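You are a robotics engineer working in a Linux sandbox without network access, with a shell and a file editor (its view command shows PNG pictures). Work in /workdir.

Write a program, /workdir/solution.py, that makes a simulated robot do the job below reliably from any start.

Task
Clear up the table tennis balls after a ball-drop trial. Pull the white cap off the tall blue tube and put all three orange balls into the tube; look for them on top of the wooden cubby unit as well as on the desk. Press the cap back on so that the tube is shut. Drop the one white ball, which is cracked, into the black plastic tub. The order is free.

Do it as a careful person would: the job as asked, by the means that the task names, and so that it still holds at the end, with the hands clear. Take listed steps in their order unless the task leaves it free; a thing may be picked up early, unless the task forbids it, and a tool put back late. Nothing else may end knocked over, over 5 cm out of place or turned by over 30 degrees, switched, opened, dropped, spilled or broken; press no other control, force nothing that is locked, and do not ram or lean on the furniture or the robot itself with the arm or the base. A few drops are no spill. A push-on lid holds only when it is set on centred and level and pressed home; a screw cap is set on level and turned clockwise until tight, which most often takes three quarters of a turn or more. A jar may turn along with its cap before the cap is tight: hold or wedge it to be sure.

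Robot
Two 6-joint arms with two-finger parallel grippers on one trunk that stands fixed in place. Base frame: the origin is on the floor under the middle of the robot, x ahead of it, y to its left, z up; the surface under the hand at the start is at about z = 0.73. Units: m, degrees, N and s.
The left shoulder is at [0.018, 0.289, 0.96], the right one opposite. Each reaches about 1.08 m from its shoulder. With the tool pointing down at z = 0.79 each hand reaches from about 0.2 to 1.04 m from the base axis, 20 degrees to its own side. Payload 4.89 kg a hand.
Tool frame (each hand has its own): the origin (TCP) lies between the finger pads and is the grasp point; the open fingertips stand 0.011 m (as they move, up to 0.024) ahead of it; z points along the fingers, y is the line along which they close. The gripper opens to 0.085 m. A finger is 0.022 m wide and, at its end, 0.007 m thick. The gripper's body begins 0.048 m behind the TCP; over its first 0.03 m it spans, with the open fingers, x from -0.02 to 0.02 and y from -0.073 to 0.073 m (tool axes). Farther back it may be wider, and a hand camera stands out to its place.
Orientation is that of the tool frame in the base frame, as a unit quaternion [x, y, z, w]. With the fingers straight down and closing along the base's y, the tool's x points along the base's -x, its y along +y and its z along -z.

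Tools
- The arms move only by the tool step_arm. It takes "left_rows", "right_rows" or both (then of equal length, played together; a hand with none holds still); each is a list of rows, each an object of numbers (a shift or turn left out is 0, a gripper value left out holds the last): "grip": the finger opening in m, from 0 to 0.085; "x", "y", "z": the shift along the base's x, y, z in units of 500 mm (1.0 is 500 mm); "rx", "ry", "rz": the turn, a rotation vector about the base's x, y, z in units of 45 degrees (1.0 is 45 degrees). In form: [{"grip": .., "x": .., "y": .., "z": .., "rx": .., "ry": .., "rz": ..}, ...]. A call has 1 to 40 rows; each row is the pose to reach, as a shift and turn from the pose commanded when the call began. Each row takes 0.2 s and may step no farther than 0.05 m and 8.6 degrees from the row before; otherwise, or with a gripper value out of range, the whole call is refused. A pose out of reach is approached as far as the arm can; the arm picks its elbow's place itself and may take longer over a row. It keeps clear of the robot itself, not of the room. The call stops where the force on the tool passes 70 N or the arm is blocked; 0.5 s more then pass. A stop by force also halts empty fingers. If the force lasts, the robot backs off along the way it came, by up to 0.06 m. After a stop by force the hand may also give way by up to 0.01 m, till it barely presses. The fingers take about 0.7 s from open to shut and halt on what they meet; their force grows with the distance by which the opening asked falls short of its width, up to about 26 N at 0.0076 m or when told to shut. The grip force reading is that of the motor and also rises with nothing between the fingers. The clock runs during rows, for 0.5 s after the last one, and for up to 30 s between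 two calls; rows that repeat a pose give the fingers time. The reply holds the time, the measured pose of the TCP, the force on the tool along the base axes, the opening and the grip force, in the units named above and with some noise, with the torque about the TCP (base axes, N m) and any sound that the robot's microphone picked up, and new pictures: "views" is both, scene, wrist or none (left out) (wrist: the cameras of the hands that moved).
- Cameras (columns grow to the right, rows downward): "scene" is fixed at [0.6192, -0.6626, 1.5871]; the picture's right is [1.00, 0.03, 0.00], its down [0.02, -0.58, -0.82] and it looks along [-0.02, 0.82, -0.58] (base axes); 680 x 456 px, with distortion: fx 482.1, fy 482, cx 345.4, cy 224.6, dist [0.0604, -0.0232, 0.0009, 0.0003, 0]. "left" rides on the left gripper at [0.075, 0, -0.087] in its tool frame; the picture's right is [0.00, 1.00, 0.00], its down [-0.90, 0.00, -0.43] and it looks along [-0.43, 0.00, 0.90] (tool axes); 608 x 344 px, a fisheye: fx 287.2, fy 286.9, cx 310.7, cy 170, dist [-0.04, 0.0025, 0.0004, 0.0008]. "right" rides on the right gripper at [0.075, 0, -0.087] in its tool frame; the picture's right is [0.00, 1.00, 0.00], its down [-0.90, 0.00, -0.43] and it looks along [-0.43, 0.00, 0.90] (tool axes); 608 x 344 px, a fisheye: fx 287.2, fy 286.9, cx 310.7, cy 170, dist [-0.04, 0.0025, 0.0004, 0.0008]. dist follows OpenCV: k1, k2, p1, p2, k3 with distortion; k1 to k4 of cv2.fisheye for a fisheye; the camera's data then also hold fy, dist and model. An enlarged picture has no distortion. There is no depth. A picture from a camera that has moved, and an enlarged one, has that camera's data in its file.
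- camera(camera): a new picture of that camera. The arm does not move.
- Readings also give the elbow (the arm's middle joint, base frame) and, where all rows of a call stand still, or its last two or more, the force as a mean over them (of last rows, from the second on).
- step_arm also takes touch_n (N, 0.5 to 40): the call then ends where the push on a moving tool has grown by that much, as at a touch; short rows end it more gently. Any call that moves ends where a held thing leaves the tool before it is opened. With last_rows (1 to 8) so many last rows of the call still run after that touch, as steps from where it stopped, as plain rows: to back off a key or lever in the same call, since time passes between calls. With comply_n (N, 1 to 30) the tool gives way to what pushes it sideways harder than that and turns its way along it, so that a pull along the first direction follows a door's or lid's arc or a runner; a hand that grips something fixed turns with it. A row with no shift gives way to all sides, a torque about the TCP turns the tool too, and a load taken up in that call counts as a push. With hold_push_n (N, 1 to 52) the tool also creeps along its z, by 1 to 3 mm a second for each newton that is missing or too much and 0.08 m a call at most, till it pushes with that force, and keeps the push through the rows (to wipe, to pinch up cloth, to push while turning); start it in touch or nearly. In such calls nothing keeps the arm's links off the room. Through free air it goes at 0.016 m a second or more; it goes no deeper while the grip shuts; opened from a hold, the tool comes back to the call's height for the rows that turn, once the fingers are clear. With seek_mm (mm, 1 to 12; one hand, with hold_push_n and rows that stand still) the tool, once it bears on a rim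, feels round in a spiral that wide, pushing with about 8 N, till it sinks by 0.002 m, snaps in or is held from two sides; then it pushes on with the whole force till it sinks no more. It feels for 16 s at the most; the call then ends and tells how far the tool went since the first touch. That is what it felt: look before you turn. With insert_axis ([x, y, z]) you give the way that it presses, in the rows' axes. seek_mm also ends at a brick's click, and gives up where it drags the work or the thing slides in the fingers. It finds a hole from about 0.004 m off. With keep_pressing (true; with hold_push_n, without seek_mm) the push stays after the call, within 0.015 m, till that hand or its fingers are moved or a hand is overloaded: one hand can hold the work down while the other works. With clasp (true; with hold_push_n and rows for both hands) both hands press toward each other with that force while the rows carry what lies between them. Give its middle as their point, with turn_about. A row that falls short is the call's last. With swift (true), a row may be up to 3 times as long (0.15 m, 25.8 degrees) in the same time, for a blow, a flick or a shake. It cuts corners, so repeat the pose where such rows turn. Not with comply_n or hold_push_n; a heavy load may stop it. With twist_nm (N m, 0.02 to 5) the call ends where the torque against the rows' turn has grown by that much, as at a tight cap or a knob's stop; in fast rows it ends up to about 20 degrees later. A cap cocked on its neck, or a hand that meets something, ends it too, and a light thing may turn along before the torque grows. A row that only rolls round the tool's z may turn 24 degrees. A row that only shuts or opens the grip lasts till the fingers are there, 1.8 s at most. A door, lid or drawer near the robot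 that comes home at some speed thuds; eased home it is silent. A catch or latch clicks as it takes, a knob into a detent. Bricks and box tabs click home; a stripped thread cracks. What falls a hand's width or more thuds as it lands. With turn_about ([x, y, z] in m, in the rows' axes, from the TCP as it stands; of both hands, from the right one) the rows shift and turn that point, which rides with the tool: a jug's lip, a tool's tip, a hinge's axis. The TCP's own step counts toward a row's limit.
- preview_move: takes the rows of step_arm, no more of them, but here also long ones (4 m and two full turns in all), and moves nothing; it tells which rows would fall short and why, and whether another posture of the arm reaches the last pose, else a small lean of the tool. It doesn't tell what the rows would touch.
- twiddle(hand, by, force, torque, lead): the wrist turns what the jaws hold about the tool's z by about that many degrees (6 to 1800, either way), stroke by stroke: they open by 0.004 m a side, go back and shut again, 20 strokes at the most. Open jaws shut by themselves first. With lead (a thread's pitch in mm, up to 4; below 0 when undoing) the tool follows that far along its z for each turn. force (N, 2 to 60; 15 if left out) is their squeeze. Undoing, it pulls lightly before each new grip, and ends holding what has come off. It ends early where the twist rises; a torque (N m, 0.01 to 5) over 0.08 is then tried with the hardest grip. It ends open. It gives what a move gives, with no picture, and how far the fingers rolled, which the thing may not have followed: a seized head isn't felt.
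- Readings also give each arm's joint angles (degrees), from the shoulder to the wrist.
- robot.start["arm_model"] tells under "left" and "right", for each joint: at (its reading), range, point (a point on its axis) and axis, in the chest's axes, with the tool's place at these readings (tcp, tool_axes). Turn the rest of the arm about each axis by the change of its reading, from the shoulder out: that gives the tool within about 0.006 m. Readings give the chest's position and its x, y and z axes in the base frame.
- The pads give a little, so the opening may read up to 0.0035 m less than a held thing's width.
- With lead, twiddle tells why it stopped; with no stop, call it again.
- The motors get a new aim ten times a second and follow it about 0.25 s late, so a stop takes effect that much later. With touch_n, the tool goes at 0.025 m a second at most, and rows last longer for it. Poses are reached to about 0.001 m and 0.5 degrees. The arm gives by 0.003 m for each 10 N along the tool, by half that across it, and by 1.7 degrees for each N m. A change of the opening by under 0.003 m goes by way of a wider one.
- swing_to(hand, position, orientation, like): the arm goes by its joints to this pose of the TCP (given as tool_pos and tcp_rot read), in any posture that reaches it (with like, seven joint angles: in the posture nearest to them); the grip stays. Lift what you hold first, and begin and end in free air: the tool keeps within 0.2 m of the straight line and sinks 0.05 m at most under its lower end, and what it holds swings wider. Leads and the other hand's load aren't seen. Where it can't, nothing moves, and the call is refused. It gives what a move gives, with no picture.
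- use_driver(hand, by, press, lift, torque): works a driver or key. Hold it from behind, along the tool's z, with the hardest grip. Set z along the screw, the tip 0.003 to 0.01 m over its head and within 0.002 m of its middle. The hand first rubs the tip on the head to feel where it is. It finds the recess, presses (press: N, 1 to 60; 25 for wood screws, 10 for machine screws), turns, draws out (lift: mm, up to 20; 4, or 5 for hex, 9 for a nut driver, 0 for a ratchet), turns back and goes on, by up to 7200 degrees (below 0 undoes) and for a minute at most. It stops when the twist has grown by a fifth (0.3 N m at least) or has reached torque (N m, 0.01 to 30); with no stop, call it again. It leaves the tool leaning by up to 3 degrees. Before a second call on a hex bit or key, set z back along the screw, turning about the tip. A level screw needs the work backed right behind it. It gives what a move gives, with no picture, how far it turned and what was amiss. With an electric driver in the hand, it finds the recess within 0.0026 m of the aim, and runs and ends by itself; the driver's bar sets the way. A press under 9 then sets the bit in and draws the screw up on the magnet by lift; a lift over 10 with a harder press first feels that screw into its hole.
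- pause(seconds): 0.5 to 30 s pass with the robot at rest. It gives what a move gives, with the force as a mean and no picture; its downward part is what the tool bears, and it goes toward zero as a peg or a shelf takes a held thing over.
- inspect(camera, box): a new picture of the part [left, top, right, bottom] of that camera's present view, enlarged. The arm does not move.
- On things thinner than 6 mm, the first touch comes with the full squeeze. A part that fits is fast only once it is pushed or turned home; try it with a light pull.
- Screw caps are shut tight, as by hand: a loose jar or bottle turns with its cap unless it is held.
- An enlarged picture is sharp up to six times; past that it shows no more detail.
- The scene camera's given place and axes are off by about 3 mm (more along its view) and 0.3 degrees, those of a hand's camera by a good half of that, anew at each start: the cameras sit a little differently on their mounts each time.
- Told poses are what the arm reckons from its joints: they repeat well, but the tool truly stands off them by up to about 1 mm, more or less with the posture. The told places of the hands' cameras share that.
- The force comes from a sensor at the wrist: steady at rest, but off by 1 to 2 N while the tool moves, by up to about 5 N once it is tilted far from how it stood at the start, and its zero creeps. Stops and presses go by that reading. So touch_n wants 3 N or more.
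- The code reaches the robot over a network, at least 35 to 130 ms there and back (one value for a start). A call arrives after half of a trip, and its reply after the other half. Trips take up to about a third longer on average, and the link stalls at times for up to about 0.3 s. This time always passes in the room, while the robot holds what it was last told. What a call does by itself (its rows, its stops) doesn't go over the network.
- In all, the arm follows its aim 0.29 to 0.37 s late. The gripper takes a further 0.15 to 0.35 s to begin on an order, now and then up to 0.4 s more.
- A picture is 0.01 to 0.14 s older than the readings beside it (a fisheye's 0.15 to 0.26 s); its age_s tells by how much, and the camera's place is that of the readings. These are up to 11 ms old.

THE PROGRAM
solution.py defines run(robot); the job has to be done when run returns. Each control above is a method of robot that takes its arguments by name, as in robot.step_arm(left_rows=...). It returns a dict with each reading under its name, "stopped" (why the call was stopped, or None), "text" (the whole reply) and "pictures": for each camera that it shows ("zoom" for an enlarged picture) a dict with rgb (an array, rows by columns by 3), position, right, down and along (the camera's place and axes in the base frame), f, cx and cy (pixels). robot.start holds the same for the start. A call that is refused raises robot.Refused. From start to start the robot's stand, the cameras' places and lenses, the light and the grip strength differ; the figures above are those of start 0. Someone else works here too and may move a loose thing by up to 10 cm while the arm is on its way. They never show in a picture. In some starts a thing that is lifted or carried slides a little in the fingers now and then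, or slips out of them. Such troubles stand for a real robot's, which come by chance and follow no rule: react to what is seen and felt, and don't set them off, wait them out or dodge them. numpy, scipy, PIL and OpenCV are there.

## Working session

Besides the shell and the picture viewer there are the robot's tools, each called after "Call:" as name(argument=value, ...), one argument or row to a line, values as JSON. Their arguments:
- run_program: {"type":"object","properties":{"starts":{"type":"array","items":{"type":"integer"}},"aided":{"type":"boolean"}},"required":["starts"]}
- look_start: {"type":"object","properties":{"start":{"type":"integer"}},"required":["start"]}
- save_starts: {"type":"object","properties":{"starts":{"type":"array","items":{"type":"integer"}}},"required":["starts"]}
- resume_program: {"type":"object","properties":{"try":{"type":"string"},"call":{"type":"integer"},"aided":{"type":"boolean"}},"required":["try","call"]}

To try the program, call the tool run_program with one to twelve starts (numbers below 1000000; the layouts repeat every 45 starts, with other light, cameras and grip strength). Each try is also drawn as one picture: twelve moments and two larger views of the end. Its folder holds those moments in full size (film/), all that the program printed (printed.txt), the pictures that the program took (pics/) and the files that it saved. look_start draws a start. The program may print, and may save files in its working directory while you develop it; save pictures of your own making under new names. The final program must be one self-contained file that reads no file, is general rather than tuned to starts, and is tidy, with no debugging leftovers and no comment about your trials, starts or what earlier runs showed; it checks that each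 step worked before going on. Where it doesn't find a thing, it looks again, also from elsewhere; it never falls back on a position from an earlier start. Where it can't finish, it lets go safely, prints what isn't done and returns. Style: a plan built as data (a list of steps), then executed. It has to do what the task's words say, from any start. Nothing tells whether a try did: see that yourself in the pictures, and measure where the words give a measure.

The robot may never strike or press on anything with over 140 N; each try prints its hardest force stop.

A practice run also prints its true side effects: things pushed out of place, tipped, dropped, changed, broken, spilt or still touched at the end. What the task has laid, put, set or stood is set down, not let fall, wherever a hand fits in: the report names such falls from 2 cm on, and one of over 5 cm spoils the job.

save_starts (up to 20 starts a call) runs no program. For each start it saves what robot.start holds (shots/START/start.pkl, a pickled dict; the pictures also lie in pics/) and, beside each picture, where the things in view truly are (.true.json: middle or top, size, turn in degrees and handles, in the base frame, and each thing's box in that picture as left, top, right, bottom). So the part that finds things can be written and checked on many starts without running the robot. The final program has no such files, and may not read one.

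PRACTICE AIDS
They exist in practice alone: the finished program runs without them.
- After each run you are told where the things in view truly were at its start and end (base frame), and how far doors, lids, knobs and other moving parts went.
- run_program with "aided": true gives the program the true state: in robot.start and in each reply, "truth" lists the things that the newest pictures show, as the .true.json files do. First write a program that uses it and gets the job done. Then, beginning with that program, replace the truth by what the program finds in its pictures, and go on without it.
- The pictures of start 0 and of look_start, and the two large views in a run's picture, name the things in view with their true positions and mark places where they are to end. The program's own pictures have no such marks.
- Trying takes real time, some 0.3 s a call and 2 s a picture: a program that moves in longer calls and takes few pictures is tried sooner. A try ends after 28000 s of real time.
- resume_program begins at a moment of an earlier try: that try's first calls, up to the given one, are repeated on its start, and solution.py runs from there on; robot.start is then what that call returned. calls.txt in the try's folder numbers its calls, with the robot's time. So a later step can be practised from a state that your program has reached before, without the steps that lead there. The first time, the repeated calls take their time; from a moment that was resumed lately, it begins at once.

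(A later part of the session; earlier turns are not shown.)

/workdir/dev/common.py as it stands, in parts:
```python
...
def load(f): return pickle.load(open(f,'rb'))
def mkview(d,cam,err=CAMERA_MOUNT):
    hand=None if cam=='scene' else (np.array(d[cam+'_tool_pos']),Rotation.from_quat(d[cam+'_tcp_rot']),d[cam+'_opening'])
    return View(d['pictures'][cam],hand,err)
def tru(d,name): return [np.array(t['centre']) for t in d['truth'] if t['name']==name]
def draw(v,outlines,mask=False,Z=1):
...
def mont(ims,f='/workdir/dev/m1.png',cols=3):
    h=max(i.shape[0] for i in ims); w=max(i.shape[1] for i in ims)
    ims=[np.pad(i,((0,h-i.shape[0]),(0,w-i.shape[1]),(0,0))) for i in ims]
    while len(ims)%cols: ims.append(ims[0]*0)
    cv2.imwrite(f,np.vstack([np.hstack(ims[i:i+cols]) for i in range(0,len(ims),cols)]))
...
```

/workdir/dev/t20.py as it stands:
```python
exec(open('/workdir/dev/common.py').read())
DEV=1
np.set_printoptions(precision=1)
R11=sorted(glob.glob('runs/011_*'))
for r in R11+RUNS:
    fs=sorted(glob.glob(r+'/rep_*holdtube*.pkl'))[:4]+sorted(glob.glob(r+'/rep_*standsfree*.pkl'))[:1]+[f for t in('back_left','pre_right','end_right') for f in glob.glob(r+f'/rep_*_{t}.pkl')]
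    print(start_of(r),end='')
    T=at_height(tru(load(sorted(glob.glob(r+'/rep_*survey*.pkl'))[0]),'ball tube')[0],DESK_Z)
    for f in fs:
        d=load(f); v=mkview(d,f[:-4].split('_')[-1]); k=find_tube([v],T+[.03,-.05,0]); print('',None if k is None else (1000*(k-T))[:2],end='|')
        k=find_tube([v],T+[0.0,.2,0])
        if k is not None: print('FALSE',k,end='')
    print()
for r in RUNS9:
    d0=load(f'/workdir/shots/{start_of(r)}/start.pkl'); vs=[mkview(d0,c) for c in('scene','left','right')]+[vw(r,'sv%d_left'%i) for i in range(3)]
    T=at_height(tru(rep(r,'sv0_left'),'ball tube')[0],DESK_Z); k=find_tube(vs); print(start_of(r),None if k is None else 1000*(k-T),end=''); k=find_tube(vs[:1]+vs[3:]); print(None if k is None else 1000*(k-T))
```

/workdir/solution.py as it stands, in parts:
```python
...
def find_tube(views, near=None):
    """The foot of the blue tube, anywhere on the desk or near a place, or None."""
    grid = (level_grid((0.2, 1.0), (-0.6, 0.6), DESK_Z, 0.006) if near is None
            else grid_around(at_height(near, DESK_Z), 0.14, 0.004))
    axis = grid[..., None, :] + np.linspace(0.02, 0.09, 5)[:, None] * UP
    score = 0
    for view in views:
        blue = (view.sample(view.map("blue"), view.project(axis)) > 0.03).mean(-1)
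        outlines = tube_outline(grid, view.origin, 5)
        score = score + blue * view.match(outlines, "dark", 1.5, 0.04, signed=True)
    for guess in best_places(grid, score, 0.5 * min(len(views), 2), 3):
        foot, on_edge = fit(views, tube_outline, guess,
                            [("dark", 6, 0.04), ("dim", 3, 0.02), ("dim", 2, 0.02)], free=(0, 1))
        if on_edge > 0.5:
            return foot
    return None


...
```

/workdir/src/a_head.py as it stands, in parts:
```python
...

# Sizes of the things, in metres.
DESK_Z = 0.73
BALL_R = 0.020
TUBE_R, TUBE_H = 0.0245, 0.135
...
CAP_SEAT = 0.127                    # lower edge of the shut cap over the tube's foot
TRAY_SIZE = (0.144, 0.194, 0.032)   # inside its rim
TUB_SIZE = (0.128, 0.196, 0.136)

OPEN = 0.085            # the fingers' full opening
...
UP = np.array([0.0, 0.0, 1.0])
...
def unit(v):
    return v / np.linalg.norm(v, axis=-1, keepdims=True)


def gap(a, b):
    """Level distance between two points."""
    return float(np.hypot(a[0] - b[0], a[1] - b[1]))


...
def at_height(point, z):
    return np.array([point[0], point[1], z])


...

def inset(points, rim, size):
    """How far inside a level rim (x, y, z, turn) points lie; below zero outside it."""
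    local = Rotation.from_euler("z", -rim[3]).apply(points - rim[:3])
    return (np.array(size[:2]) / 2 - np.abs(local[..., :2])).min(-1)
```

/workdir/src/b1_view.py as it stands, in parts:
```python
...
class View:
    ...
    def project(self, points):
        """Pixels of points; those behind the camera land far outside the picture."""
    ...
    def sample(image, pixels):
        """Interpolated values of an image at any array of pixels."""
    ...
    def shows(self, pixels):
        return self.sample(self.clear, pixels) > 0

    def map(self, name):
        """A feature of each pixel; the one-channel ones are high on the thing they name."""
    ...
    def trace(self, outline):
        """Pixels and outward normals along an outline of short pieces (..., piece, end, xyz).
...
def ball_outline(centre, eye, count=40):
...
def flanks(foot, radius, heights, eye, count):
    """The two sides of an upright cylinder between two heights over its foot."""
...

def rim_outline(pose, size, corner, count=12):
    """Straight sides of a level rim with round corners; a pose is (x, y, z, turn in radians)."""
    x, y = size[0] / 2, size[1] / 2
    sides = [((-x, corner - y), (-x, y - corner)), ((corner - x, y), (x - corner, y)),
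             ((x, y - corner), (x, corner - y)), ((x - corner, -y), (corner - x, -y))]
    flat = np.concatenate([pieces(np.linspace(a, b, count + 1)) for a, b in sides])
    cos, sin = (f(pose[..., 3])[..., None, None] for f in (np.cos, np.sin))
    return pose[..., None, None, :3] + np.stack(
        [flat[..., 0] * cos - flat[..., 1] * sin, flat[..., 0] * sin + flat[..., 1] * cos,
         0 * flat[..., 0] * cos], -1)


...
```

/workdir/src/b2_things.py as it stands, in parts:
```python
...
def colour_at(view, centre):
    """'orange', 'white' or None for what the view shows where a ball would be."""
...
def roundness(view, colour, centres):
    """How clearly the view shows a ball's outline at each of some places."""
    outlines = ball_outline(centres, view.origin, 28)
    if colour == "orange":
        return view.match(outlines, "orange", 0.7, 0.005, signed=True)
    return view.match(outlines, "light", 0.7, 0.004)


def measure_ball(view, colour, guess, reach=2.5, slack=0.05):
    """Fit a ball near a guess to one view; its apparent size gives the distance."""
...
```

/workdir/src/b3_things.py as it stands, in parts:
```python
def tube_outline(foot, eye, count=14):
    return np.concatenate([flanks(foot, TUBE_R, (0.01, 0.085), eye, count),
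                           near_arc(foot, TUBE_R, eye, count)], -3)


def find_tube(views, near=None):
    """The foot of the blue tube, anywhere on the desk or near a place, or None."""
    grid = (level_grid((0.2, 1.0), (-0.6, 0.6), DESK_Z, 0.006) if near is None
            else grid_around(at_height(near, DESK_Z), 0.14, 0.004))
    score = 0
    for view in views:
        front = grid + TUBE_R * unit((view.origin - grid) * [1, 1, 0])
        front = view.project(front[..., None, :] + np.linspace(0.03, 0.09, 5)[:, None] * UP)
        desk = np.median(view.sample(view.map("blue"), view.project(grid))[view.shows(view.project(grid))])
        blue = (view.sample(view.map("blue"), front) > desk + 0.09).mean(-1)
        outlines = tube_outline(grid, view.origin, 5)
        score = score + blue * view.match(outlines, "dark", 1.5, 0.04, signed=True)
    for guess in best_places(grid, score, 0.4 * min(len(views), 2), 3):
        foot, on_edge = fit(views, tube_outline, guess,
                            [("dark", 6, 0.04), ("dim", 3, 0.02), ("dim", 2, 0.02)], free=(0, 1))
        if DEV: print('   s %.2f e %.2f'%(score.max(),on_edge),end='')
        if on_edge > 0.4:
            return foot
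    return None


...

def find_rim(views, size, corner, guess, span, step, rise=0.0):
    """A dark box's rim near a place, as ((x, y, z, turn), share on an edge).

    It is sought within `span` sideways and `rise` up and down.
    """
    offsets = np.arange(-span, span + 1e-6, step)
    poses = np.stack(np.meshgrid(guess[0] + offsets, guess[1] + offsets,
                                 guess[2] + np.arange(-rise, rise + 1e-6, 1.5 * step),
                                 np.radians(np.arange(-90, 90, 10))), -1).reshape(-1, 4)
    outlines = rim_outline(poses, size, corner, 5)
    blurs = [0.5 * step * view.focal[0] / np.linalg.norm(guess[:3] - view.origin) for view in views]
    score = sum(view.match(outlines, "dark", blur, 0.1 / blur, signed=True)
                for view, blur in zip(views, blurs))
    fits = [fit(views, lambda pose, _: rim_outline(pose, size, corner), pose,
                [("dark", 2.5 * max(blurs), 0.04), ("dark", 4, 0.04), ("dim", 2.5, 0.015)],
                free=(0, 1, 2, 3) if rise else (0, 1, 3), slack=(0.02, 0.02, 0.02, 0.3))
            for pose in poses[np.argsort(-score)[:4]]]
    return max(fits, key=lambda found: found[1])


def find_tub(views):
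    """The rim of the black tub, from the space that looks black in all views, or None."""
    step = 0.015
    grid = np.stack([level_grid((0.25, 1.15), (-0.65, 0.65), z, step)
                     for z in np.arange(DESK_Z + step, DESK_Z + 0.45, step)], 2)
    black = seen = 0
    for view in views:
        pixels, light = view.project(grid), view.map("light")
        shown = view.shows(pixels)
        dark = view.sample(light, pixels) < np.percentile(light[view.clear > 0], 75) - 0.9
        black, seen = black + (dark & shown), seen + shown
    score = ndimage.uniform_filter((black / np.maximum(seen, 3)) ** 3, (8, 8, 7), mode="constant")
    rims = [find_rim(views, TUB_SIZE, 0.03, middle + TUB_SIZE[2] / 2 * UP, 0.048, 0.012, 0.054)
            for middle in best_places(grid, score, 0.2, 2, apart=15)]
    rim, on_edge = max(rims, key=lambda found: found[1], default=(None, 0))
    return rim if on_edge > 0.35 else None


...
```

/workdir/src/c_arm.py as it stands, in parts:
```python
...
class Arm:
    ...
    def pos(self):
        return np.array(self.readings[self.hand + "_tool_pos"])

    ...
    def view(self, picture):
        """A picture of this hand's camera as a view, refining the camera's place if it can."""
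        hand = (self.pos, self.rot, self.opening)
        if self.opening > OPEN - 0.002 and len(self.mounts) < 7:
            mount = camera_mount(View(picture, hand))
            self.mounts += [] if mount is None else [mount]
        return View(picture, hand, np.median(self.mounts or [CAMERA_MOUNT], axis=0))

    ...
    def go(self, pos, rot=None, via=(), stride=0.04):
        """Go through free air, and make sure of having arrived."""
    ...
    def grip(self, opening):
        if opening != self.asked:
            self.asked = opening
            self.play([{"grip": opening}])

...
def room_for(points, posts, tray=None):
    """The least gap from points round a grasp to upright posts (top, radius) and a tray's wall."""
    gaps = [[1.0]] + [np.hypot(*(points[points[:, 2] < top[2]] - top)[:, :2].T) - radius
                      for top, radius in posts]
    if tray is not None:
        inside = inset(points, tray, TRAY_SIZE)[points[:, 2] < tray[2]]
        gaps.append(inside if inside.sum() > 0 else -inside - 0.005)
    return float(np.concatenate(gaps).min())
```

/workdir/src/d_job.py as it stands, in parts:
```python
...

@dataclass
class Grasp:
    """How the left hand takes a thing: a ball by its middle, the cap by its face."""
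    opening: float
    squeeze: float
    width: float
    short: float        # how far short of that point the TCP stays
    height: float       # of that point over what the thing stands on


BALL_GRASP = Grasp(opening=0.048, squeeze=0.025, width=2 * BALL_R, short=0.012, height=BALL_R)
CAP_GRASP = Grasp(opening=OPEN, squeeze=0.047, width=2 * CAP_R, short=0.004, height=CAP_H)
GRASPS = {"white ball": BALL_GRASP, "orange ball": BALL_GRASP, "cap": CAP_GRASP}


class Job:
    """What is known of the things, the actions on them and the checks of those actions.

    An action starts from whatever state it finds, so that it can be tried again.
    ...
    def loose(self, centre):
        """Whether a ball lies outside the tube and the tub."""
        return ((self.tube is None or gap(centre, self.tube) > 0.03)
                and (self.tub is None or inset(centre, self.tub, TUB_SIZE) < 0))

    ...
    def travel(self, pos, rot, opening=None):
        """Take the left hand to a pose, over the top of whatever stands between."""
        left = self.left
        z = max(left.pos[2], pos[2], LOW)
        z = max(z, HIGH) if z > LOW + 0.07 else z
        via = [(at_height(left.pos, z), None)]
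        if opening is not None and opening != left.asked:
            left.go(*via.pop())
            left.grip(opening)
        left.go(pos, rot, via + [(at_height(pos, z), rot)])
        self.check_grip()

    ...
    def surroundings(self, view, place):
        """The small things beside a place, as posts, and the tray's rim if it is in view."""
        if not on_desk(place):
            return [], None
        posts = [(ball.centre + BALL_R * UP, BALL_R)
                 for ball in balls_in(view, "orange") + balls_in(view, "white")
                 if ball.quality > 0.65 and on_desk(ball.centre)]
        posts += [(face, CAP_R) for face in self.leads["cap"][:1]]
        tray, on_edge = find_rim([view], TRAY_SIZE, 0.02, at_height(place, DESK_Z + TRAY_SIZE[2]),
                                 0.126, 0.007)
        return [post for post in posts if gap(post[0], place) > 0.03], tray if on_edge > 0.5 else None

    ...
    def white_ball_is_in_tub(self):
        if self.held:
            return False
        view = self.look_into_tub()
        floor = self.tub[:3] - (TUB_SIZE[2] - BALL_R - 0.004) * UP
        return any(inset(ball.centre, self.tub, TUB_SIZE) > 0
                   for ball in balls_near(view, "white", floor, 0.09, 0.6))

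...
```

```bash
cd /workdir && python3 - <<'E'
s=open('src/b3_things.py').read()
s=s.replace('''def tube_outline(foot, eye, count=14):
    return np.concatenate([flanks(foot, TUBE_R, (0.01, 0.085), eye, count),''','''def tube_outline(foot, eye, count=14):
    """The tube's foot and its flanks, whose sheen makes it look a little slimmer than it is."""
    return np.concatenate([flanks(foot, TUBE_R - 0.001, (0.01, 0.09), eye, count),''')
s=s.replace('''        if DEV: print('   s %.2f e %.2f'%(score.max(),on_edge),end='')
        if on_edge > 0.4:''','''        if on_edge > 0.5:''')
s=s.replace('''        front = grid + TUBE_R * unit((view.origin - grid) * [1, 1, 0])
        front = view.project(front[..., None, :] + np.linspace(0.03, 0.09, 5)[:, None] * UP)
        desk = np.median(view.sample(view.map("blue"), view.project(grid))[view.shows(view.project(grid))])
        blue = (view.sample(view.map("blue"), front) > desk + 0.09).mean(-1)
''','''        front = grid + TUBE_R * unit((view.origin - grid) * [1, 1, 0])
        front = view.project(front[..., None, :] + np.linspace(0.03, 0.09, 5)[:, None] * UP)
        usual = np.median(view.map("blue")[view.clear > 0])
        blue = (view.sample(view.map("blue"), front) > usual + 0.09).mean(-1)
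''')
s=s.replace("score, 0.4 * min(len(views), 2), 3)","score, 0.35 * min(len(views), 3), 3)")
s=s.replace("def find_rim(views, size, corner, guess, span, step, rise=0.0):","def find_rim(views, box, guess, span, step, rise=0.0):")
s=s.replace("rim_outline(poses, size, corner, 5)","rim_outline(poses, box, 5)").replace("rim_outline(pose, size, corner)","rim_outline(pose, box)")
s=s.replace("find_rim(views, TUB_SIZE, 0.03, middle + TUB_SIZE[2] / 2 * UP,","find_rim(views, TUB, middle + TUB.height / 2 * UP,")
open('src/b3_things.py','w').write(s)
s=open('src/b1_view.py').read()
s=s.replace('''def rim_outline(pose, size, corner, count=12):
    """Straight sides of a level rim with round corners; a pose is (x, y, z, turn in radians)."""
    x, y = size[0] / 2, size[1] / 2
''','''def rim_outline(pose, box, count=12):
    """The straight sides of a box's rim; a pose is (x, y, z, turn in radians)."""
    x, y, corner = box.width / 2, box.length / 2, box.corner
''')
open('src/b1_view.py','w').write(s)
s=open('src/a_head.py').read()
s=s.replace('''# Sizes of the things, in metres.
''','''
@dataclass
class Box:
    """An open box with round corners, measured inside its rim."""
    width: float
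    length: float
    height: float
    corner: float

    def inset(self, points, rim):
        """How far inside its rim (x, y, z, turn) points lie; below zero outside it."""
        local = Rotation.from_euler("z", -rim[3]).apply(points - rim[:3])[..., :2]
        beyond = np.abs(local) - np.array([self.width, self.length]) / 2 + self.corner
        return self.corner - np.linalg.norm(np.maximum(beyond, 0), axis=-1) - np.minimum(beyond.max(-1), 0)


# Sizes of the things, in metres.
''')
s=s.replace('''TRAY_SIZE = (0.144, 0.194, 0.032)   # inside its rim
TUB_SIZE = (0.128, 0.196, 0.136)
''','''TRAY = Box(width=0.144, length=0.194, height=0.032, corner=0.02)
TUB = Box(width=0.128, length=0.196, height=0.136, corner=0.03)
''')
a=s.index('\n\ndef inset(points, rim, size)')
s=s[:a]
open('src/a_head.py','w').write(s)
s=open('src/c_arm.py').read()
s=s.replace("inset(points, tray, TRAY_SIZE)","TRAY.inset(points, tray)")
open('src/c_arm.py','w').write(s)
s=open('src/d_job.py').read()
s=s.replace("inset(centre, self.tub, TUB_SIZE)","TUB.inset(centre, self.tub)").replace("inset(ball.centre, self.tub, TUB_SIZE)","TUB.inset(ball.centre, self.tub)")
s=s.replace('''find_rim([view], TRAY_SIZE, 0.02, at_height(place, DESK_Z + TRAY_SIZE[2]),
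                                 0.126, 0.007)''','''find_rim([view], TRAY, at_height(place, DESK_Z + TRAY.height), 0.126, 0.007)''')
s=s.replace("TUB_SIZE, 0.03,","TUB,").replace("TUB_SIZE[2]","TUB.height")
s=s.replace('''        via = [(at_height(left.pos, z), None)]
        if opening is not None and opening != left.asked:
            left.go(*via.pop())
            left.grip(opening)
''','''        via = [(at_height(left.pos, z), None)] if z > left.pos[2] + 0.005 else []
        if opening not in (None, left.asked):
            if via:
                left.go(*via.pop())
            left.grip(opening)
''')
open('src/d_job.py','w').write(s)
E
grep -n "_SIZE" src/*.py; sed -i 's/^DEV=1//' dev/t20.py; python3 dev/t20.py 2>&1 | cut -c1-200; python3 dev/build.py log.py wrap.py
```

```text
19 [-2.2 -0.2]| [-0.1  1.2]| [0.7 1.5]| None| [-0.7  2.2]|
20 [ 1.2 -2.5]| [ 0.6 -0.5]| [ 1.3 -2.7]| [ 0.4 -0.6]| [ 0.2 -0.4]|
21 [ 2.  -0.9]| [ 3.2 -0.5]| [ 1.9 -0.8]| [ 3.2 -0.5]| [2.8 0. ]|
3 [-0.8  0.1]| [-0.  2.]| [0.1 3.6]|
10 [-5.4  0. ]| [-1.8 -0. ]| [-0.6  0.6]|
2 [-2.6 -1.1]| [-1.   0.3]| [1.1 0.1]|
4 [-0.4 -0.9]| [1.6 2.5]| [2.4 2.9]|
5 [-3.5  0.6]| [-0.6 -0. ]| [ 1.3 -0.1]|
6 [1.2 1. ]| [-0.2  1.1]| [-0.3  1.7]|
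7 [-0.2 -1.4]| [2.1 0.9]| [2.4 0.6]|
8 [-2.2 -1.6]| [1.8 1.7]| [1.8 3.1]|
9 [-1.3  2. ]| [-1.1 -1.5]| [-0.7  0.1]|
11 [ 1.  -0.7  0. ][ 1.1 -0.5  0. ]
12 [ 0.7 -0.6  0. ][0.7 0.8 0. ]
13 [-0.9 -0.3  0. ][-0.9 -0.4  0. ]
14 [ 2.3 -1.4  0. ][0.5 5.9 0. ]
15 [2.3 0.4 0. ][ 2.4 -0.7  0. ]
16 [ 1.7 -0.9  0. ][ 0.9 -0.   0. ]
17 [-0.3 -0.8  0. ][-0.3 -0.9  0. ]
18 [ 0.7 -1.   0. ][ 0.8 -2.3  0. ]
1398 lines
```

Call:
run_program(
  starts=[20,21,22,23,24,25,26,27],
  aided=true,
)

```text
start 20: the program ran to its end; ended at 217 s after 153 calls; force stops 0; side effects: none; picture: runs/012_start20/film.png
truly, at the start (base frame, m): ball tube middle [0.5, -0.12, 0.797], turned 180.0 degrees; table tennis ball middle [0.942, 0.13, 1.046], turned 44.0 degrees; table tennis ball middle [0.57, 0.085, 0.754], turned -15.0 degrees; table tennis ball middle [0.585, 0.02, 0.754], turned 179.0 degrees; cracked ball middle [0.646, 0.003, 0.751], turned -83.0 degrees; plastic tub middle [0.817, 0.212, 0.956], turned 180.0 degrees; ball tube cap middle [0.5, -0.12, 0.868], turned 180.0 degrees
truly, at the end (base frame, m): ball tube middle [0.5, -0.12, 0.797], turned -180.0 degrees; plastic tub middle [0.817, 0.212, 0.956], turned 180.0 degrees; ball tube cap middle [0.5, -0.12, 0.868], turned -159.0 degrees; usb stick middle [0.586, -0.125, 0.734], turned -110.0 degrees; gamepad plug middle [0.673, -0.361, 0.742], turned 13.0 degrees; ball tray middle [0.61, 0.07, 0.746], turned 180.0 degrees; wooden riser middle [0.817, 0.212, 0.809], turned 180.0 degrees
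truly, parts that move: glue gun power button slides from 0 (shut) to 2 (open) mm: -0 at the start, -0 to -0 on the way, -0 at the end; space bar slides from 0 (shut) to 1 (open) mm: -0 at the start, -0 to -0 on the way, -0 at the end
The job is done.

start 21: the program ran to its end; ended at 224 s after 166 calls; force stops 0; side effects: none; picture: runs/012_start21/film.png
truly, at the start (base frame, m): ball tube middle [0.55, -0.12, 0.797], turned 180.0 degrees; table tennis ball middle [0.992, 0.13, 1.046], turned 44.0 degrees; table tennis ball middle [0.62, 0.085, 0.754], turned -15.0 degrees; table tennis ball middle [0.635, 0.02, 0.754], turned 179.0 degrees; cracked ball middle [0.696, 0.003, 0.751], turned -83.0 degrees; plastic tub middle [0.867, 0.212, 0.956], turned 180.0 degrees; ball tube cap middle [0.55, -0.12, 0.868], turned 180.0 degrees
truly, at the end (base frame, m): ball tube middle [0.55, -0.12, 0.797], turned 180.0 degrees; plastic tub middle [0.867, 0.212, 0.956], turned 180.0 degrees; ball tube cap middle [0.55, -0.12, 0.868], turned -156.0 degrees; usb stick middle [0.636, -0.125, 0.734], turned -110.0 degrees; gamepad plug middle [0.723, -0.361, 0.742], turned 13.0 degrees; ball tray middle [0.66, 0.07, 0.746], turned 180.0 degrees
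truly, parts that move: space bar slides from 0 (shut) to 1 (open) mm: -0 at the start, -0 to -0 on the way, -0 at the end
The job is done.

start 22: the program ran to its end; ended at 192 s after 121 calls; force stops 0; side effects: none; picture: runs/012_start22/film.png
truly, at the start (base frame, m): ball tube middle [0.5, -0.07, 0.797], turned -180.0 degrees; table tennis ball middle [0.942, 0.18, 1.046], turned 44.0 degrees; table tennis ball middle [0.57, 0.135, 0.754], turned -15.0 degrees; table tennis ball middle [0.585, 0.07, 0.754], turned 179.0 degrees; cracked ball middle [0.646, 0.053, 0.751], turned -83.0 degrees; plastic tub middle [0.817, 0.262, 0.956], turned -180.0 degrees; ball tube cap middle [0.5, -0.07, 0.868], turned -180.0 degrees
truly, at the end (base frame, m): ball tube middle [0.5, -0.07, 0.797], turned 180.0 degrees; table tennis ball middle [0.942, 0.18, 1.046], turned 44.0 degrees; table tennis ball middle [0.57, 0.135, 0.754], turned -15.0 degrees; table tennis ball middle [0.585, 0.07, 0.754], turned 179.0 degrees; cracked ball middle [0.83, 0.259, 0.908], turned -66.0 degrees; plastic tub middle [0.817, 0.262, 0.956], turned -180.0 degrees; ball tube cap middle [0.5, -0.07, 0.868], turned -158.0 degrees; usb stick middle [0.586, -0.075, 0.734], turned -110.0 degrees; gamepad plug middle [0.673, -0.311, 0.742], turned 13.0 degrees; ball tray middle [0.61, 0.12, 0.746], turned -180.0 degrees; wooden riser middle [0.817, 0.262, 0.809], turned 180.0 degrees
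Trying to stand the cap on the desk: something is under the cap
Trying to stand the cap on the desk: something is under the cap
Trying to stand the cap on the desk: something is under the cap
Trying to stand the cap on the desk: something is under the cap
Trying to set down what the hand still holds: something is under the cap
Trying to set down what the hand still holds: the left hand stopped in row 6 (left hand): the held thing left the tool; the commanded pose is now the measured one
Not done: stand the cap on the desk; put the first orange ball into the tube; put the second orange ball into the tube; put the third orange ball into the tube

start 23: the program ran to its end; ended at 220 s after 165 calls; force stops 0; side effects: none; picture: runs/012_start23/film.png
truly, at the start (base frame, m): ball tube middle [0.5, -0.12, 0.797], turned 180.0 degrees; table tennis ball middle [0.942, 0.13, 1.046], turned 44.0 degrees; table tennis ball middle [0.57, 0.085, 0.754], turned -15.0 degrees; table tennis ball middle [0.585, 0.02, 0.754], turned 179.0 degrees; cracked ball middle [0.646, 0.003, 0.751], turned -83.0 degrees; plastic tub middle [0.817, 0.212, 0.956], turned 180.0 degrees; ball tube cap middle [0.5, -0.12, 0.868], turned 180.0 degrees
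truly, at the end (base frame, m): ball tube middle [0.5, -0.12, 0.797], turned -180.0 degrees; cracked ball middle [0.826, 0.217, 0.908], turned -29.0 degrees; plastic tub middle [0.817, 0.212, 0.956], turned 180.0 degrees; ball tube cap middle [0.5, -0.12, 0.868], turned -157.0 degrees; usb stick middle [0.586, -0.125, 0.734], turned -110.0 degrees; gamepad plug middle [0.673, -0.361, 0.742], turned 13.0 degrees; ball tray middle [0.61, 0.07, 0.746], turned 180.0 degrees; wooden riser middle [0.817, 0.212, 0.809], turned 180.0 degrees
truly, parts that move: space bar slides from 0 (shut) to 1 (open) mm: -0 at the start, -0 to -0 on the way, -0 at the end
The job is done.

start 24: the program ran to its end; ended at 227 s after 152 calls; force stops 0; side effects: none; picture: runs/012_start24/film.png
truly, at the start (base frame, m): ball tube middle [0.5, -0.07, 0.797], turned 180.0 degrees; table tennis ball middle [0.942, 0.18, 1.046], turned 44.0 degrees; table tennis ball middle [0.57, 0.135, 0.754], turned -15.0 degrees; table tennis ball middle [0.585, 0.07, 0.754], turned 179.0 degrees; cracked ball middle [0.646, 0.053, 0.751], turned -83.0 degrees; plastic tub middle [0.817, 0.262, 0.956], turned 180.0 degrees; ball tube cap middle [0.5, -0.07, 0.868], turned 180.0 degrees
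truly, at the end (base frame, m): ball tube middle [0.5, -0.071, 0.797], turned 180.0 degrees; plastic tub middle [0.817, 0.262, 0.956], turned 180.0 degrees; ball tube cap middle [0.5, -0.071, 0.868], turned -161.0 degrees; usb stick middle [0.586, -0.075, 0.734], turned -110.0 degrees; gamepad plug middle [0.673, -0.311, 0.742], turned 13.0 degrees; ball tray middle [0.61, 0.12, 0.746], turned 180.0 degrees; wooden riser middle [0.817, 0.262, 0.809], turned 180.0 degrees
truly, parts that move: glue gun power button slides from 0 (shut) to 2 (open) mm: -0 at the start, -0 to -0 on the way, -0 at the end; space bar slides from 0 (shut) to 1 (open) mm: -0 at the start, -0 to -0 on the way, -0 at the end
The job is done.

start 25: the program ran to its end; ended at 217 s after 153 calls; force stops 0; side effects: none; picture: runs/012_start25/film.png
truly, at the start (base frame, m): ball tube middle [0.5, -0.12, 0.797], turned 180.0 degrees; table tennis ball middle [0.942, 0.13, 1.046], turned 44.0 degrees; table tennis ball middle [0.57, 0.085, 0.754], turned -15.0 degrees; table tennis ball middle [0.585, 0.02, 0.754], turned 179.0 degrees; cracked ball middle [0.646, 0.003, 0.751], turned -83.0 degrees; plastic tub middle [0.817, 0.212, 0.956], turned 180.0 degrees; ball tube cap middle [0.5, -0.12, 0.868], turned 180.0 degrees
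truly, at the end (base frame, m): ball tube middle [0.5, -0.12, 0.797], turned -180.0 degrees; cracked ball middle [0.823, 0.203, 0.909], turned -32.0 degrees; plastic tub middle [0.817, 0.212, 0.956], turned 180.0 degrees; ball tube cap middle [0.5, -0.12, 0.868], turned -157.0 degrees; usb stick middle [0.586, -0.125, 0.734], turned -110.0 degrees; gamepad plug middle [0.673, -0.361, 0.742], turned 13.0 degrees; ball tray middle [0.61, 0.07, 0.746], turned 180.0 degrees; wooden riser middle [0.817, 0.212, 0.809], turned 180.0 degrees
truly, parts that move: glue gun power button slides from 0 (shut) to 2 (open) mm: -0 at the start, -0 to -0 on the way, -0 at the end; space bar slides from 0 (shut) to 1 (open) mm: -0 at the start, -0 to -0 on the way, -0 at the end
The job is done.

start 26: the program ran to its end; ended at 489 s after 348 calls; force stops 0; side effects: none; picture: runs/012_start26/film.png
truly, at the start (base frame, m): ball tube middle [0.5, -0.07, 0.797], turned 180.0 degrees; table tennis ball middle [0.942, 0.18, 1.046], turned 44.0 degrees; table tennis ball middle [0.57, 0.135, 0.754], turned -15.0 degrees; table tennis ball middle [0.585, 0.07, 0.754], turned 179.0 degrees; cracked ball middle [0.646, 0.053, 0.751], turned -83.0 degrees; plastic tub middle [0.817, 0.262, 0.956], turned 180.0 degrees; ball tube cap middle [0.5, -0.07, 0.868], turned 180.0 degrees
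truly, at the end (base frame, m): ball tube middle [0.501, -0.07, 0.797], turned 179.0 degrees; cracked ball middle [0.826, 0.264, 0.908], turned -31.0 degrees; plastic tub middle [0.817, 0.262, 0.956], turned 180.0 degrees; ball tube cap middle [0.501, -0.07, 0.868], turned -160.0 degrees; usb stick middle [0.586, -0.075, 0.734], turned -110.0 degrees; gamepad plug middle [0.673, -0.311, 0.742], turned 13.0 degrees; ball tray middle [0.61, 0.12, 0.746], turned 180.0 degrees; wooden riser middle [0.817, 0.262, 0.809], turned 180.0 degrees
truly, parts that move: space bar slides from 0 (shut) to 1 (open) mm: -0 at the start, -0 to -0 on the way, -0 at the end
Trying to put the first orange ball into the tube: no orange ball could be taken where one was expected
Trying to put the third orange ball into the tube: no orange ball could be taken where one was expected
Trying to put the third orange ball into the tube: no orange ball could be taken where one was expected
Trying to put the third orange ball into the tube: no orange ball could be taken where one was expected
Trying to put the third orange ball into the tube: no orange ball could be taken where one was expected
The job is done.

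start 27: the program ran to its end; ended at 209 s after 156 calls; force stops 0; side effects: none; picture: runs/012_start27/film.png
truly, at the start (base frame, m): ball tube middle [0.5, -0.12, 0.797], turned -180.0 degrees; table tennis ball middle [0.942, 0.13, 1.046], turned 44.0 degrees; table tennis ball middle [0.57, 0.085, 0.754], turned -15.0 degrees; table tennis ball middle [0.585, 0.02, 0.754], turned 179.0 degrees; cracked ball middle [0.646, 0.003, 0.751], turned -83.0 degrees; plastic tub middle [0.817, 0.212, 0.956], turned -180.0 degrees; ball tube cap middle [0.5, -0.12, 0.868], turned -180.0 degrees
truly, at the end (base frame, m): ball tube middle [0.501, -0.12, 0.797], turned -180.0 degrees; plastic tub middle [0.817, 0.212, 0.956], turned 180.0 degrees; ball tube cap middle [0.501, -0.12, 0.868], turned -160.0 degrees; usb stick middle [0.586, -0.125, 0.734], turned -110.0 degrees; gamepad plug middle [0.673, -0.361, 0.742], turned 13.0 degrees; ball tray middle [0.61, 0.07, 0.746], turned -180.0 degrees; wooden riser middle [0.817, 0.212, 0.809], turned 180.0 degrees
truly, parts that move: space bar slides from 0 (shut) to 1 (open) mm: -0 at the start, -0 to -0 on the way, -0 at the end
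The job is done.
```

```bash
cd /workdir && sed -n '/== pull the cap/,$p' runs/012_start22/log.txt | cut -c1-230 | head -75
```

```text
== pull the cap off
   #46 worked-holdtube step l t75 p[0.5005, -0.0697, 0.9492] F[-1.0, 0.3, 0.8] o0.0851 g0 q6 -7  
   #48 truth tube=[0.5, -0.07, 0.798]
      find_cap -> [ 0.4989 -0.0713  0.879 ] (0.0s)
      measure_cap_from_side -> [[ 0.5009 -0.0695  0.8565], [0.0031 0.0033 0.    ]] (0.4s)
   #51 worked-pullcap step l t80 p[0.5004, -0.0705, 0.8831] F[-0.6, -0.5, -0.4] o0.0851 g0 q6 -7  
   #52 worked-pullcap step l t82 p[0.4999, -0.071, 0.8847] F[-1.5, -0.6, 4.6] o0.0547 g30 q6 -7  
   #53 worked-pullcap step l t85 p[0.5, -0.0709, 0.9125] F[-0.3, 0.3, -0.7] o0.0547 g30 q6 -7  heard: pop
   #55 truth cap=[0.501, -0.07, 0.896]
      blue_height -> 0.1455 (0.0s)
      blue_height -> 0.1455 (0.0s)
== stand the cap on the desk
   #58 -tubeisopen step l t90 p[0.4301, 0.1109, 0.9703] F[0.2, -0.3, -0.4] o0.0540 g21 q6 4  
   #60 truth cap=[0.431, 0.112, 0.942] tilt 1
      bare_place -> [0.4    0.1103 0.73  ] (0.1s)
   #61 bareplace-viewfrom step l t93 p[0.3993, 0.1096, 0.7815] F[0.0, 0.4, 0.2] o0.0540 g22 q6 6  
   #62 bareplace-viewfrom step l t95 p[0.4001, 0.1104, 0.7693] F[-0.5, -0.2, 0.4] o0.0540 g21 q6 5 STOP stopped in row 6 (left hand): the force on the tool changed by as much as was asked; the commanded pose now li 
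!! Trying to stand the cap on the desk: something is under the cap
   #64 bareplace-viewfrom step l t100 p[0.4297, 0.1106, 0.9698] F[-0.8, -0.1, 0.6] o0.0540 g22 q6 4  
   #66 truth cap=[0.43, 0.112, 0.942]
      bare_place -> [0.4    0.1253 0.73  ] (0.1s)
   #67 bareplace-viewfrom step l t103 p[0.4004, 0.1251, 0.7814] F[-0.6, 0.0, 0.3] o0.0540 g21 q6 4  
   #68 bareplace-viewfrom step l t105 p[0.4006, 0.125, 0.7694] F[-0.8, -0.9, 0.5] o0.0540 g22 q6 4 STOP stopped in row 7 (left hand): the force on the tool changed by as much as was asked; the commanded pose now li 
!! Trying to stand the cap on the desk: something is under the cap
   #70 bareplace-viewfrom step l t110 p[0.4296, 0.1101, 0.97] F[-1.0, -0.6, -0.6] o0.0540 g22 q6 4  
   #72 truth cap=[0.43, 0.111, 0.942]
      bare_place -> [0.4    0.1103 0.73  ] (0.1s)
   #73 bareplace-viewfrom step l t114 p[0.3999, 0.1103, 0.7815] F[-0.5, 0.0, 0.0] o0.0540 g22 q6 5  
   #74 bareplace-viewfrom step l t116 p[0.3998, 0.1102, 0.7692] F[-0.4, -0.5, 0.6] o0.0540 g22 q6 5 STOP stopped in row 7 (left hand): the force on the tool changed by as much as was asked; the commanded pose now li 
!! Trying to stand the cap on the desk: something is under the cap
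   #76 bareplace-viewfrom step l t120 p[0.4302, 0.1109, 0.9699] F[-0.4, -0.4, -0.2] o0.0540 g22 q6 4  
   #78 truth cap=[0.431, 0.112, 0.942]
      bare_place -> [0.4    0.1103 0.73  ] (0.1s)
   #79 bareplace-viewfrom step l t124 p[0.3994, 0.11, 0.7814] F[-0.2, -0.2, 0.4] o0.0540 g21 q6 6  
   #80 bareplace-viewfrom step l t126 p[0.4001, 0.1097, 0.7691] F[-0.5, -0.8, 1.2] o0.0540 g22 q6 6 STOP stopped in row 7 (left hand): the force on the tool changed by as much as was asked; the commanded pose now li 
!! Trying to stand the cap on the desk: something is under the cap
== set down what the hand still holds
   #82 bareplace-viewfrom step l t131 p[0.4304, 0.1107, 0.9702] F[-1.1, 0.5, -0.9] o0.0540 g22 q6 4  
   #84 truth cap=[0.43, 0.112, 0.942]
      bare_place -> [0.4    0.1103 0.73  ] (0.1s)
   #85 bareplace-viewfrom step l t134 p[0.3991, 0.1101, 0.7812] F[-0.1, 0.7, 0.3] o0.0540 g22 q6 5  
   #86 bareplace-viewfrom step l t136 p[0.4003, 0.1101, 0.7692] F[0.2, -0.1, 1.5] o0.0540 g22 q6 5 STOP stopped in row 7 (left hand): the force on the tool changed by as much as was asked; the commanded pose now li 
!! Trying to set down what the hand still holds: something is under the cap
   #88 bareplace-viewfrom step l t141 p[0.4301, 0.1103, 0.9695] F[-1.3, -0.3, 0.0] o0.0540 g22 q6 4  
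   #90 truth cap=[0.431, 0.112, 0.941]
      bare_place -> [0.4    0.1103 0.73  ] (0.1s)
   #91 bareplace-viewfrom step l t144 p[0.3997, 0.1103, 0.783] F[0.0, 0.4, 0.5] o0.0471 g0 q6 6 STOP stopped in row 6 (left hand): the held thing left the tool; the commanded pose is now the measured one heard: thud
!! Trying to set down what the hand still holds: the left hand stopped in row 6 (left hand): the held thing left the tool; the commanded pose is now the measured one
== press the cap back on
   #94 truth cap=[0.396, 0.113, 0.741]
      blue_height -> 0.1455 (0.0s)
      stance -> att[-42.   0.   0.] (0.0s)
   #95 presscapon-tubeisopen step l t150 p[0.3998, 0.1103, 0.9722] F[-0.2, -0.3, -0.8] o0.0471 g0 q6 6  
   #96 presscapon-tubeisopen step l t151 p[0.3999, 0.1103, 0.9721] F[0.0, -0.1, -0.9] o0.0851 g0 q6 6  
   #97 presscapon-tubeisopen step l t153 p[0.3998, 0.1103, 0.9721] F[-0.6, 0.5, 0.1] o0.0851 g0 q6 -17  
      find_cap -> [0.3938 0.1122 0.752 ] (0.8s)
      find_rim -> [[ 0.5118  0.1261  0.762  -0.1341], 0.2146] (0.2s)
      stance -> att[-43.   0.   0.] (0.1s)
   #100 presscapon-pick step l t157 p[0.3939, 0.1113, 0.8116] F[-0.3, -0.4, -0.4] o0.0851 g0 q6 -17  
      find_cap -> [0.3948 0.1121 0.752 ] (0.0s)
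   #103 presscapon-pick step l t159 p[0.3943, 0.1126, 0.7921] F[0.4, -0.2, 0.6] o0.0851 g0 q6 -18  
   #104 presscapon-pick step l t162 p[0.3948, 0.1124, 0.7562] F[-0.6, -0.2, 0.4] o0.0851 g0 q6 -18  
   #105 presscapon-pick step l t164 p[0.3948, 0.1123, 0.7567] F[-1.1, -0.6, 3.6] o0.0557 g30 q6 -18  
   #106 presscapon-pick step l t165 p[0.3948, 0.1127, 0.8063] F[-0.6, 0.0, -0.6] o0.0557 g30 q6 -18  
   #107 presscapon-pick step l t168 p[0.4998, -0.0718, 0.9068] F[-0.1, -0.2, 0.2] o0.0553 g28 q6 -7  
   #109 truth cap=[0.5, -0.07, 0.891] tilt 1
      measure_cap_from_side -> [[ 0.5012 -0.0691  0.8792], [0.0017 0.0018 0.    ]] (0.3s)
   #110 presscapon-centrecap step l t173 p[0.5001, -0.0718, 0.8853] F[0.3, -0.3, 1.3] o0.0553 g28 q6 -7 STOP stopped in row 14 (left hand): the force on the tool changed by as much as was asked; the commanded pose now l 
   #111 presscapon-centrecap step l t176 p[0.5003, -0.0722, 0.8839] F[-2.9, 1.1, 20.2] o0.0553 g29 q6 -7  heard: snap
   #112 presscapon-centrecap step l t178 p[0.4998, -0.0718, 0.8842] F[-0.9, -0.3, 0.2] o0.0847 g0 q6 -7  
   #113 presscapon-centrecap step l t179 p[0.5004, -0.0709, 0.9611] F[-1.5, -0.1, -0.4] o0.0847 g0 q6 -7  
   #114 presscapon-centrecap step l t180 p[0.4989, -0.0714, 0.97] F[-0.1, 0.3, -0.5] o0.0847 g0 q6 -7  
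   #116 truth cap=[0.5, -0.07, 0.868]
      measure_cap_from_side -> [[ 0.501  -0.0696  0.8564], [0.0022 0.0023 0.    ]] (0.3s)
== take the left hand away
```

```bash
cd /workdir && sed -n '/== put the first/,$p' runs/012_start26/log.txt | grep -v "step l.*F\[" | cut -c1-200 | head -90
```

```text
== put the first orange ball into the tube
      stance -> att[-29.   0.   0.] (0.0s)
   #69 truth cap=[0.416, 0.124, 0.741]
      balls_near -> [Ball([0.5679 0.1347 0.756 ] q0.99), Ball([0.5827 0.0704 0.7567] q0.99)] (0.4s)
      find_rim -> [[0.6084 0.1195 0.762  0.003 ], 1.0000] (0.1s)
      stance -> att[-19.   0.   0.] (0.0s)
      balls_near -> [] (0.0s)
      stance -> att[-29.   0.   0.] (0.0s)
      balls_near -> [Ball([0.5677 0.1351 0.7562] q0.99), Ball([0.5824 0.0708 0.7567] q0.99)] (0.4s)
      find_rim -> [[0.6081 0.1198 0.762  0.0042], 1.0000] (0.2s)
      stance -> att[-19.   0.   0.] (0.0s)
      balls_near -> [] (0.0s)
      stance -> att[-29.   0.   0.] (0.0s)
      balls_near -> [Ball([0.5676 0.1352 0.7564] q0.99), Ball([0.5821 0.0712 0.7573] q0.99)] (0.4s)
      find_rim -> [[0.608  0.12   0.762  0.0044], 1.0000] (0.2s)
      stance -> att[-19.   0.   0.] (0.0s)
      balls_near -> [] (0.0s)
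!! Trying to put the first orange ball into the tube: no orange ball could be taken where one was expected
      count_in_tube -> 0 (0.0s)
      stance -> att[-34.   0.   0.] (0.0s)
      balls_near -> [Ball([0.583  0.0699 0.7555] q0.99), Ball([0.5679 0.1344 0.7551] q0.99)] (0.4s)
      find_rim -> [[0.608  0.1197 0.762  0.0043], 0.9792] (0.2s)
      stance -> att[-34.   0.   0.] (0.0s)
      balls_near -> [] (0.0s)
      stance -> att[-34.   0.   0.] (0.0s)
      balls_near -> [Ball([0.5834 0.0701 0.755 ] q0.99), Ball([0.5682 0.1346 0.7552] q0.99)] (0.4s)
      find_rim -> [[0.6081 0.1198 0.762  0.0026], 0.8945] (0.2s)
      stance -> att[-34.   0.   0.] (0.0s)
      balls_near -> [Ball([0.5835 0.0704 0.7531] q0.98)] (0.0s)
   #107 truth O3=[0.503, -0.072, 0.919]
      measure_ball -> Ball([ 0.5021 -0.0711  0.9184] q0.80) (0.0s)
   #113 truth O3=[0.502, -0.071, 0.754]
      count_in_tube -> 1 (0.0s)
== put the second orange ball into the tube
      stance -> att[-170.   35.    0.] (0.0s)
      balls_near -> [Ball([0.9421 0.1807 1.0466] q0.99)] (0.5s)
      stance -> att[-170.   35.    0.] (0.0s)
      balls_near -> [Ball([0.9422 0.18   1.0447] q0.99)] (0.0s)
   #126 truth O1=[0.503, -0.071, 0.925]
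      measure_ball -> Ball([ 0.5021 -0.0706  0.9243] q0.81) (0.0s)
   #132 truth O1=[0.5, -0.07, 0.794]
      count_in_tube -> 2 (0.0s)
== put the third orange ball into the tube
      find_balls -> [Ball([0.5695 0.1335 0.753 ] q2.94)] (2.0s)
      stance -> att[-29.   0.   0.] (0.0s)
      balls_near -> [Ball([0.568  0.1346 0.7546] q0.99)] (0.4s)
      find_rim -> [[0.6081 0.1196 0.762  0.0044], 1.0000] (0.2s)
      stance -> att[-19.   0.   0.] (0.0s)
      balls_near -> [] (0.0s)
      stance -> att[-29.   0.   0.] (0.0s)
      balls_near -> [Ball([0.5678 0.1349 0.7556] q0.99)] (0.4s)
      find_rim -> [[0.6081 0.1198 0.762  0.0046], 1.0000] (0.2s)
      stance -> att[-19.   0.   0.] (0.1s)
      balls_near -> [] (0.0s)
      stance -> att[-29.   0.   0.] (0.1s)
      balls_near -> [Ball([0.568  0.1351 0.756 ] q0.99)] (0.5s)
      find_rim -> [[0.6083 0.1202 0.762  0.0038], 0.9326] (0.2s)
      stance -> att[-19.   0.   0.] (0.1s)
      balls_near -> [] (0.0s)
!! Trying to put the third orange ball into the tube: no orange ball could be taken where one was expected
      count_in_tube -> 2 (0.0s)
      find_balls -> [Ball([0.5694 0.1331 0.7527] q2.92)] (2.0s)
      stance -> att[-29.   0.   0.] (0.0s)
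      balls_near -> [Ball([0.5682 0.1348 0.7544] q0.99)] (0.4s)
      find_rim -> [[0.6081 0.12   0.762  0.005 ], 0.9574] (0.2s)
      stance -> att[-19.   0.   0.] (0.0s)
      balls_near -> [] (0.0s)
      stance -> att[-29.   0.   0.] (0.0s)
      balls_near -> [Ball([0.5682 0.1352 0.7549] q0.99)] (0.4s)
      find_rim -> [[0.6084 0.1201 0.762  0.0056], 1.0000] (0.2s)
      stance -> att[-19.   0.   0.] (0.0s)
      balls_near -> [] (0.0s)
      stance -> att[-29.   0.   0.] (0.0s)
      balls_near -> [Ball([0.5679 0.135  0.7556] q0.99)] (0.4s)
      find_rim -> [[0.6083 0.1197 0.762  0.0042], 1.0000] (0.2s)
      stance -> att[-19.   0.   0.] (0.0s)
      balls_near -> [] (0.0s)
!! Trying to put the third orange ball into the tube: no orange ball could be taken where one was expected
      count_in_tube -> 2 (0.0s)
      find_balls -> [Ball([0.5694 0.1333 0.7525] q2.92)] (2.1s)
      stance -> att[-29.   0.   0.] (0.0s)
      balls_near -> [Ball([0.5679 0.1346 0.7546] q0.99)] (0.4s)
      find_rim -> [[0.608  0.1195 0.762  0.0036], 1.0000] (0.2s)
      stance -> att[-19.   0.   0.] (0.0s)
      balls_near -> [] (0.0s)
      stance -> att[-29.   0.   0.] (0.0s)
      balls_near -> [Ball([0.5683 0.1351 0.7553] q0.99)] (0.4s)
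      find_rim -> [[0.6086 0.1201 0.762  0.0033], 1.0000] (0.2s)
      stance -> att[-19.   0.   0.] (0.0s)
      balls_near -> [] (0.0s)
```

```bash
cd /workdir && cat > dev/t22.py <<'E'
exec(open('/workdir/dev/common.py').read())
fs=sorted(glob.glob('runs/012_start26/rep_*putballintube-pick_left.pkl'))[:4]+sorted(glob.glob('runs/012_start22/rep_*bareplace*_left.pkl'))[:1]+sorted(glob.glob('runs/012_start22/rep_*tubeisopen_right.pkl'))[:1]
ims=[]
for f in fs:
    d=load(f); v=mkview(d,f[:-4].split('_')[-1]); ims.append(draw(v,[]))
    if 'pick' in f:
        c=min(tru(d,'table tennis ball'),key=lambda c:np.linalg.norm(c-v.hand[0])); rim=v.trace(ball_outline(c,v.origin))[0]; m=v.project(c); ins=np.vstack([m+(rim-m)*s for s in(.25,.5,.75)])
        print(np.median(v.sample(v.map('colour'),ins),0),colour_at(v,c),roundness(v,'orange',c),measure_ball(v,'orange',c).quality)
mont(ims,cols=2)
import itertools
O=[];W=[]
for f in sorted(glob.glob('runs/01[12]_*/rep_*left.pkl'))+sorted(glob.glob('runs/00[569]_*/rep_*_b*60_left.pkl')):
    if not('pick' in f or '60_left' in f or 'intotub' in f): continue
    d=load(f); v=mkview(d,'left')
    for nm,L in(('table tennis ball',O),('cracked ball',W)):
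        for c in tru(d,nm):
            if .08<np.linalg.norm(c-v.hand[0])+.03<.27 and (gap(c,d['right_tool_pos'])>.03):
                rim=v.trace(ball_outline(c,v.origin))[0]; m=v.project(c); ins=np.vstack([m+(rim-m)*s for s in(.25,.5,.75)])
                if v.shows(ins).mean()>.9:
                    r,g,b=np.median(v.sample(v.map('colour'),ins),0); L.append((r,g/r,b/r))
for L in(O,W): print(len(L)); print(np.percentile(L,[0,1,5,50,95,99,100],axis=0).T)
E
python3 dev/t22.py
```

```text
[0.64 0.31 0.13] orange 0.9906071554219334 0.9922152835152586
[0.37 0.16 0.07] None 0.9674128464341204 0.9721979850671685
[0.65 0.32 0.13] orange 0.9910764103731421 0.9919598236218968
[0.35 0.15 0.06] None 0.9627660325315196 0.9704496213020543
259
[[0.33 0.35 0.37 0.64 0.96 1.   1.  ]
 [0.4  0.41 0.42 0.46 0.6  0.65 0.74]
 [0.16 0.16 0.17 0.19 0.31 0.41 0.49]]
84
[[0.38 0.43 0.47 0.71 0.85 0.87 0.9 ]
 [0.85 0.86 0.88 0.92 0.97 1.02 1.03]
 [0.67 0.67 0.7  0.8  0.89 0.95 1.  ]]
```

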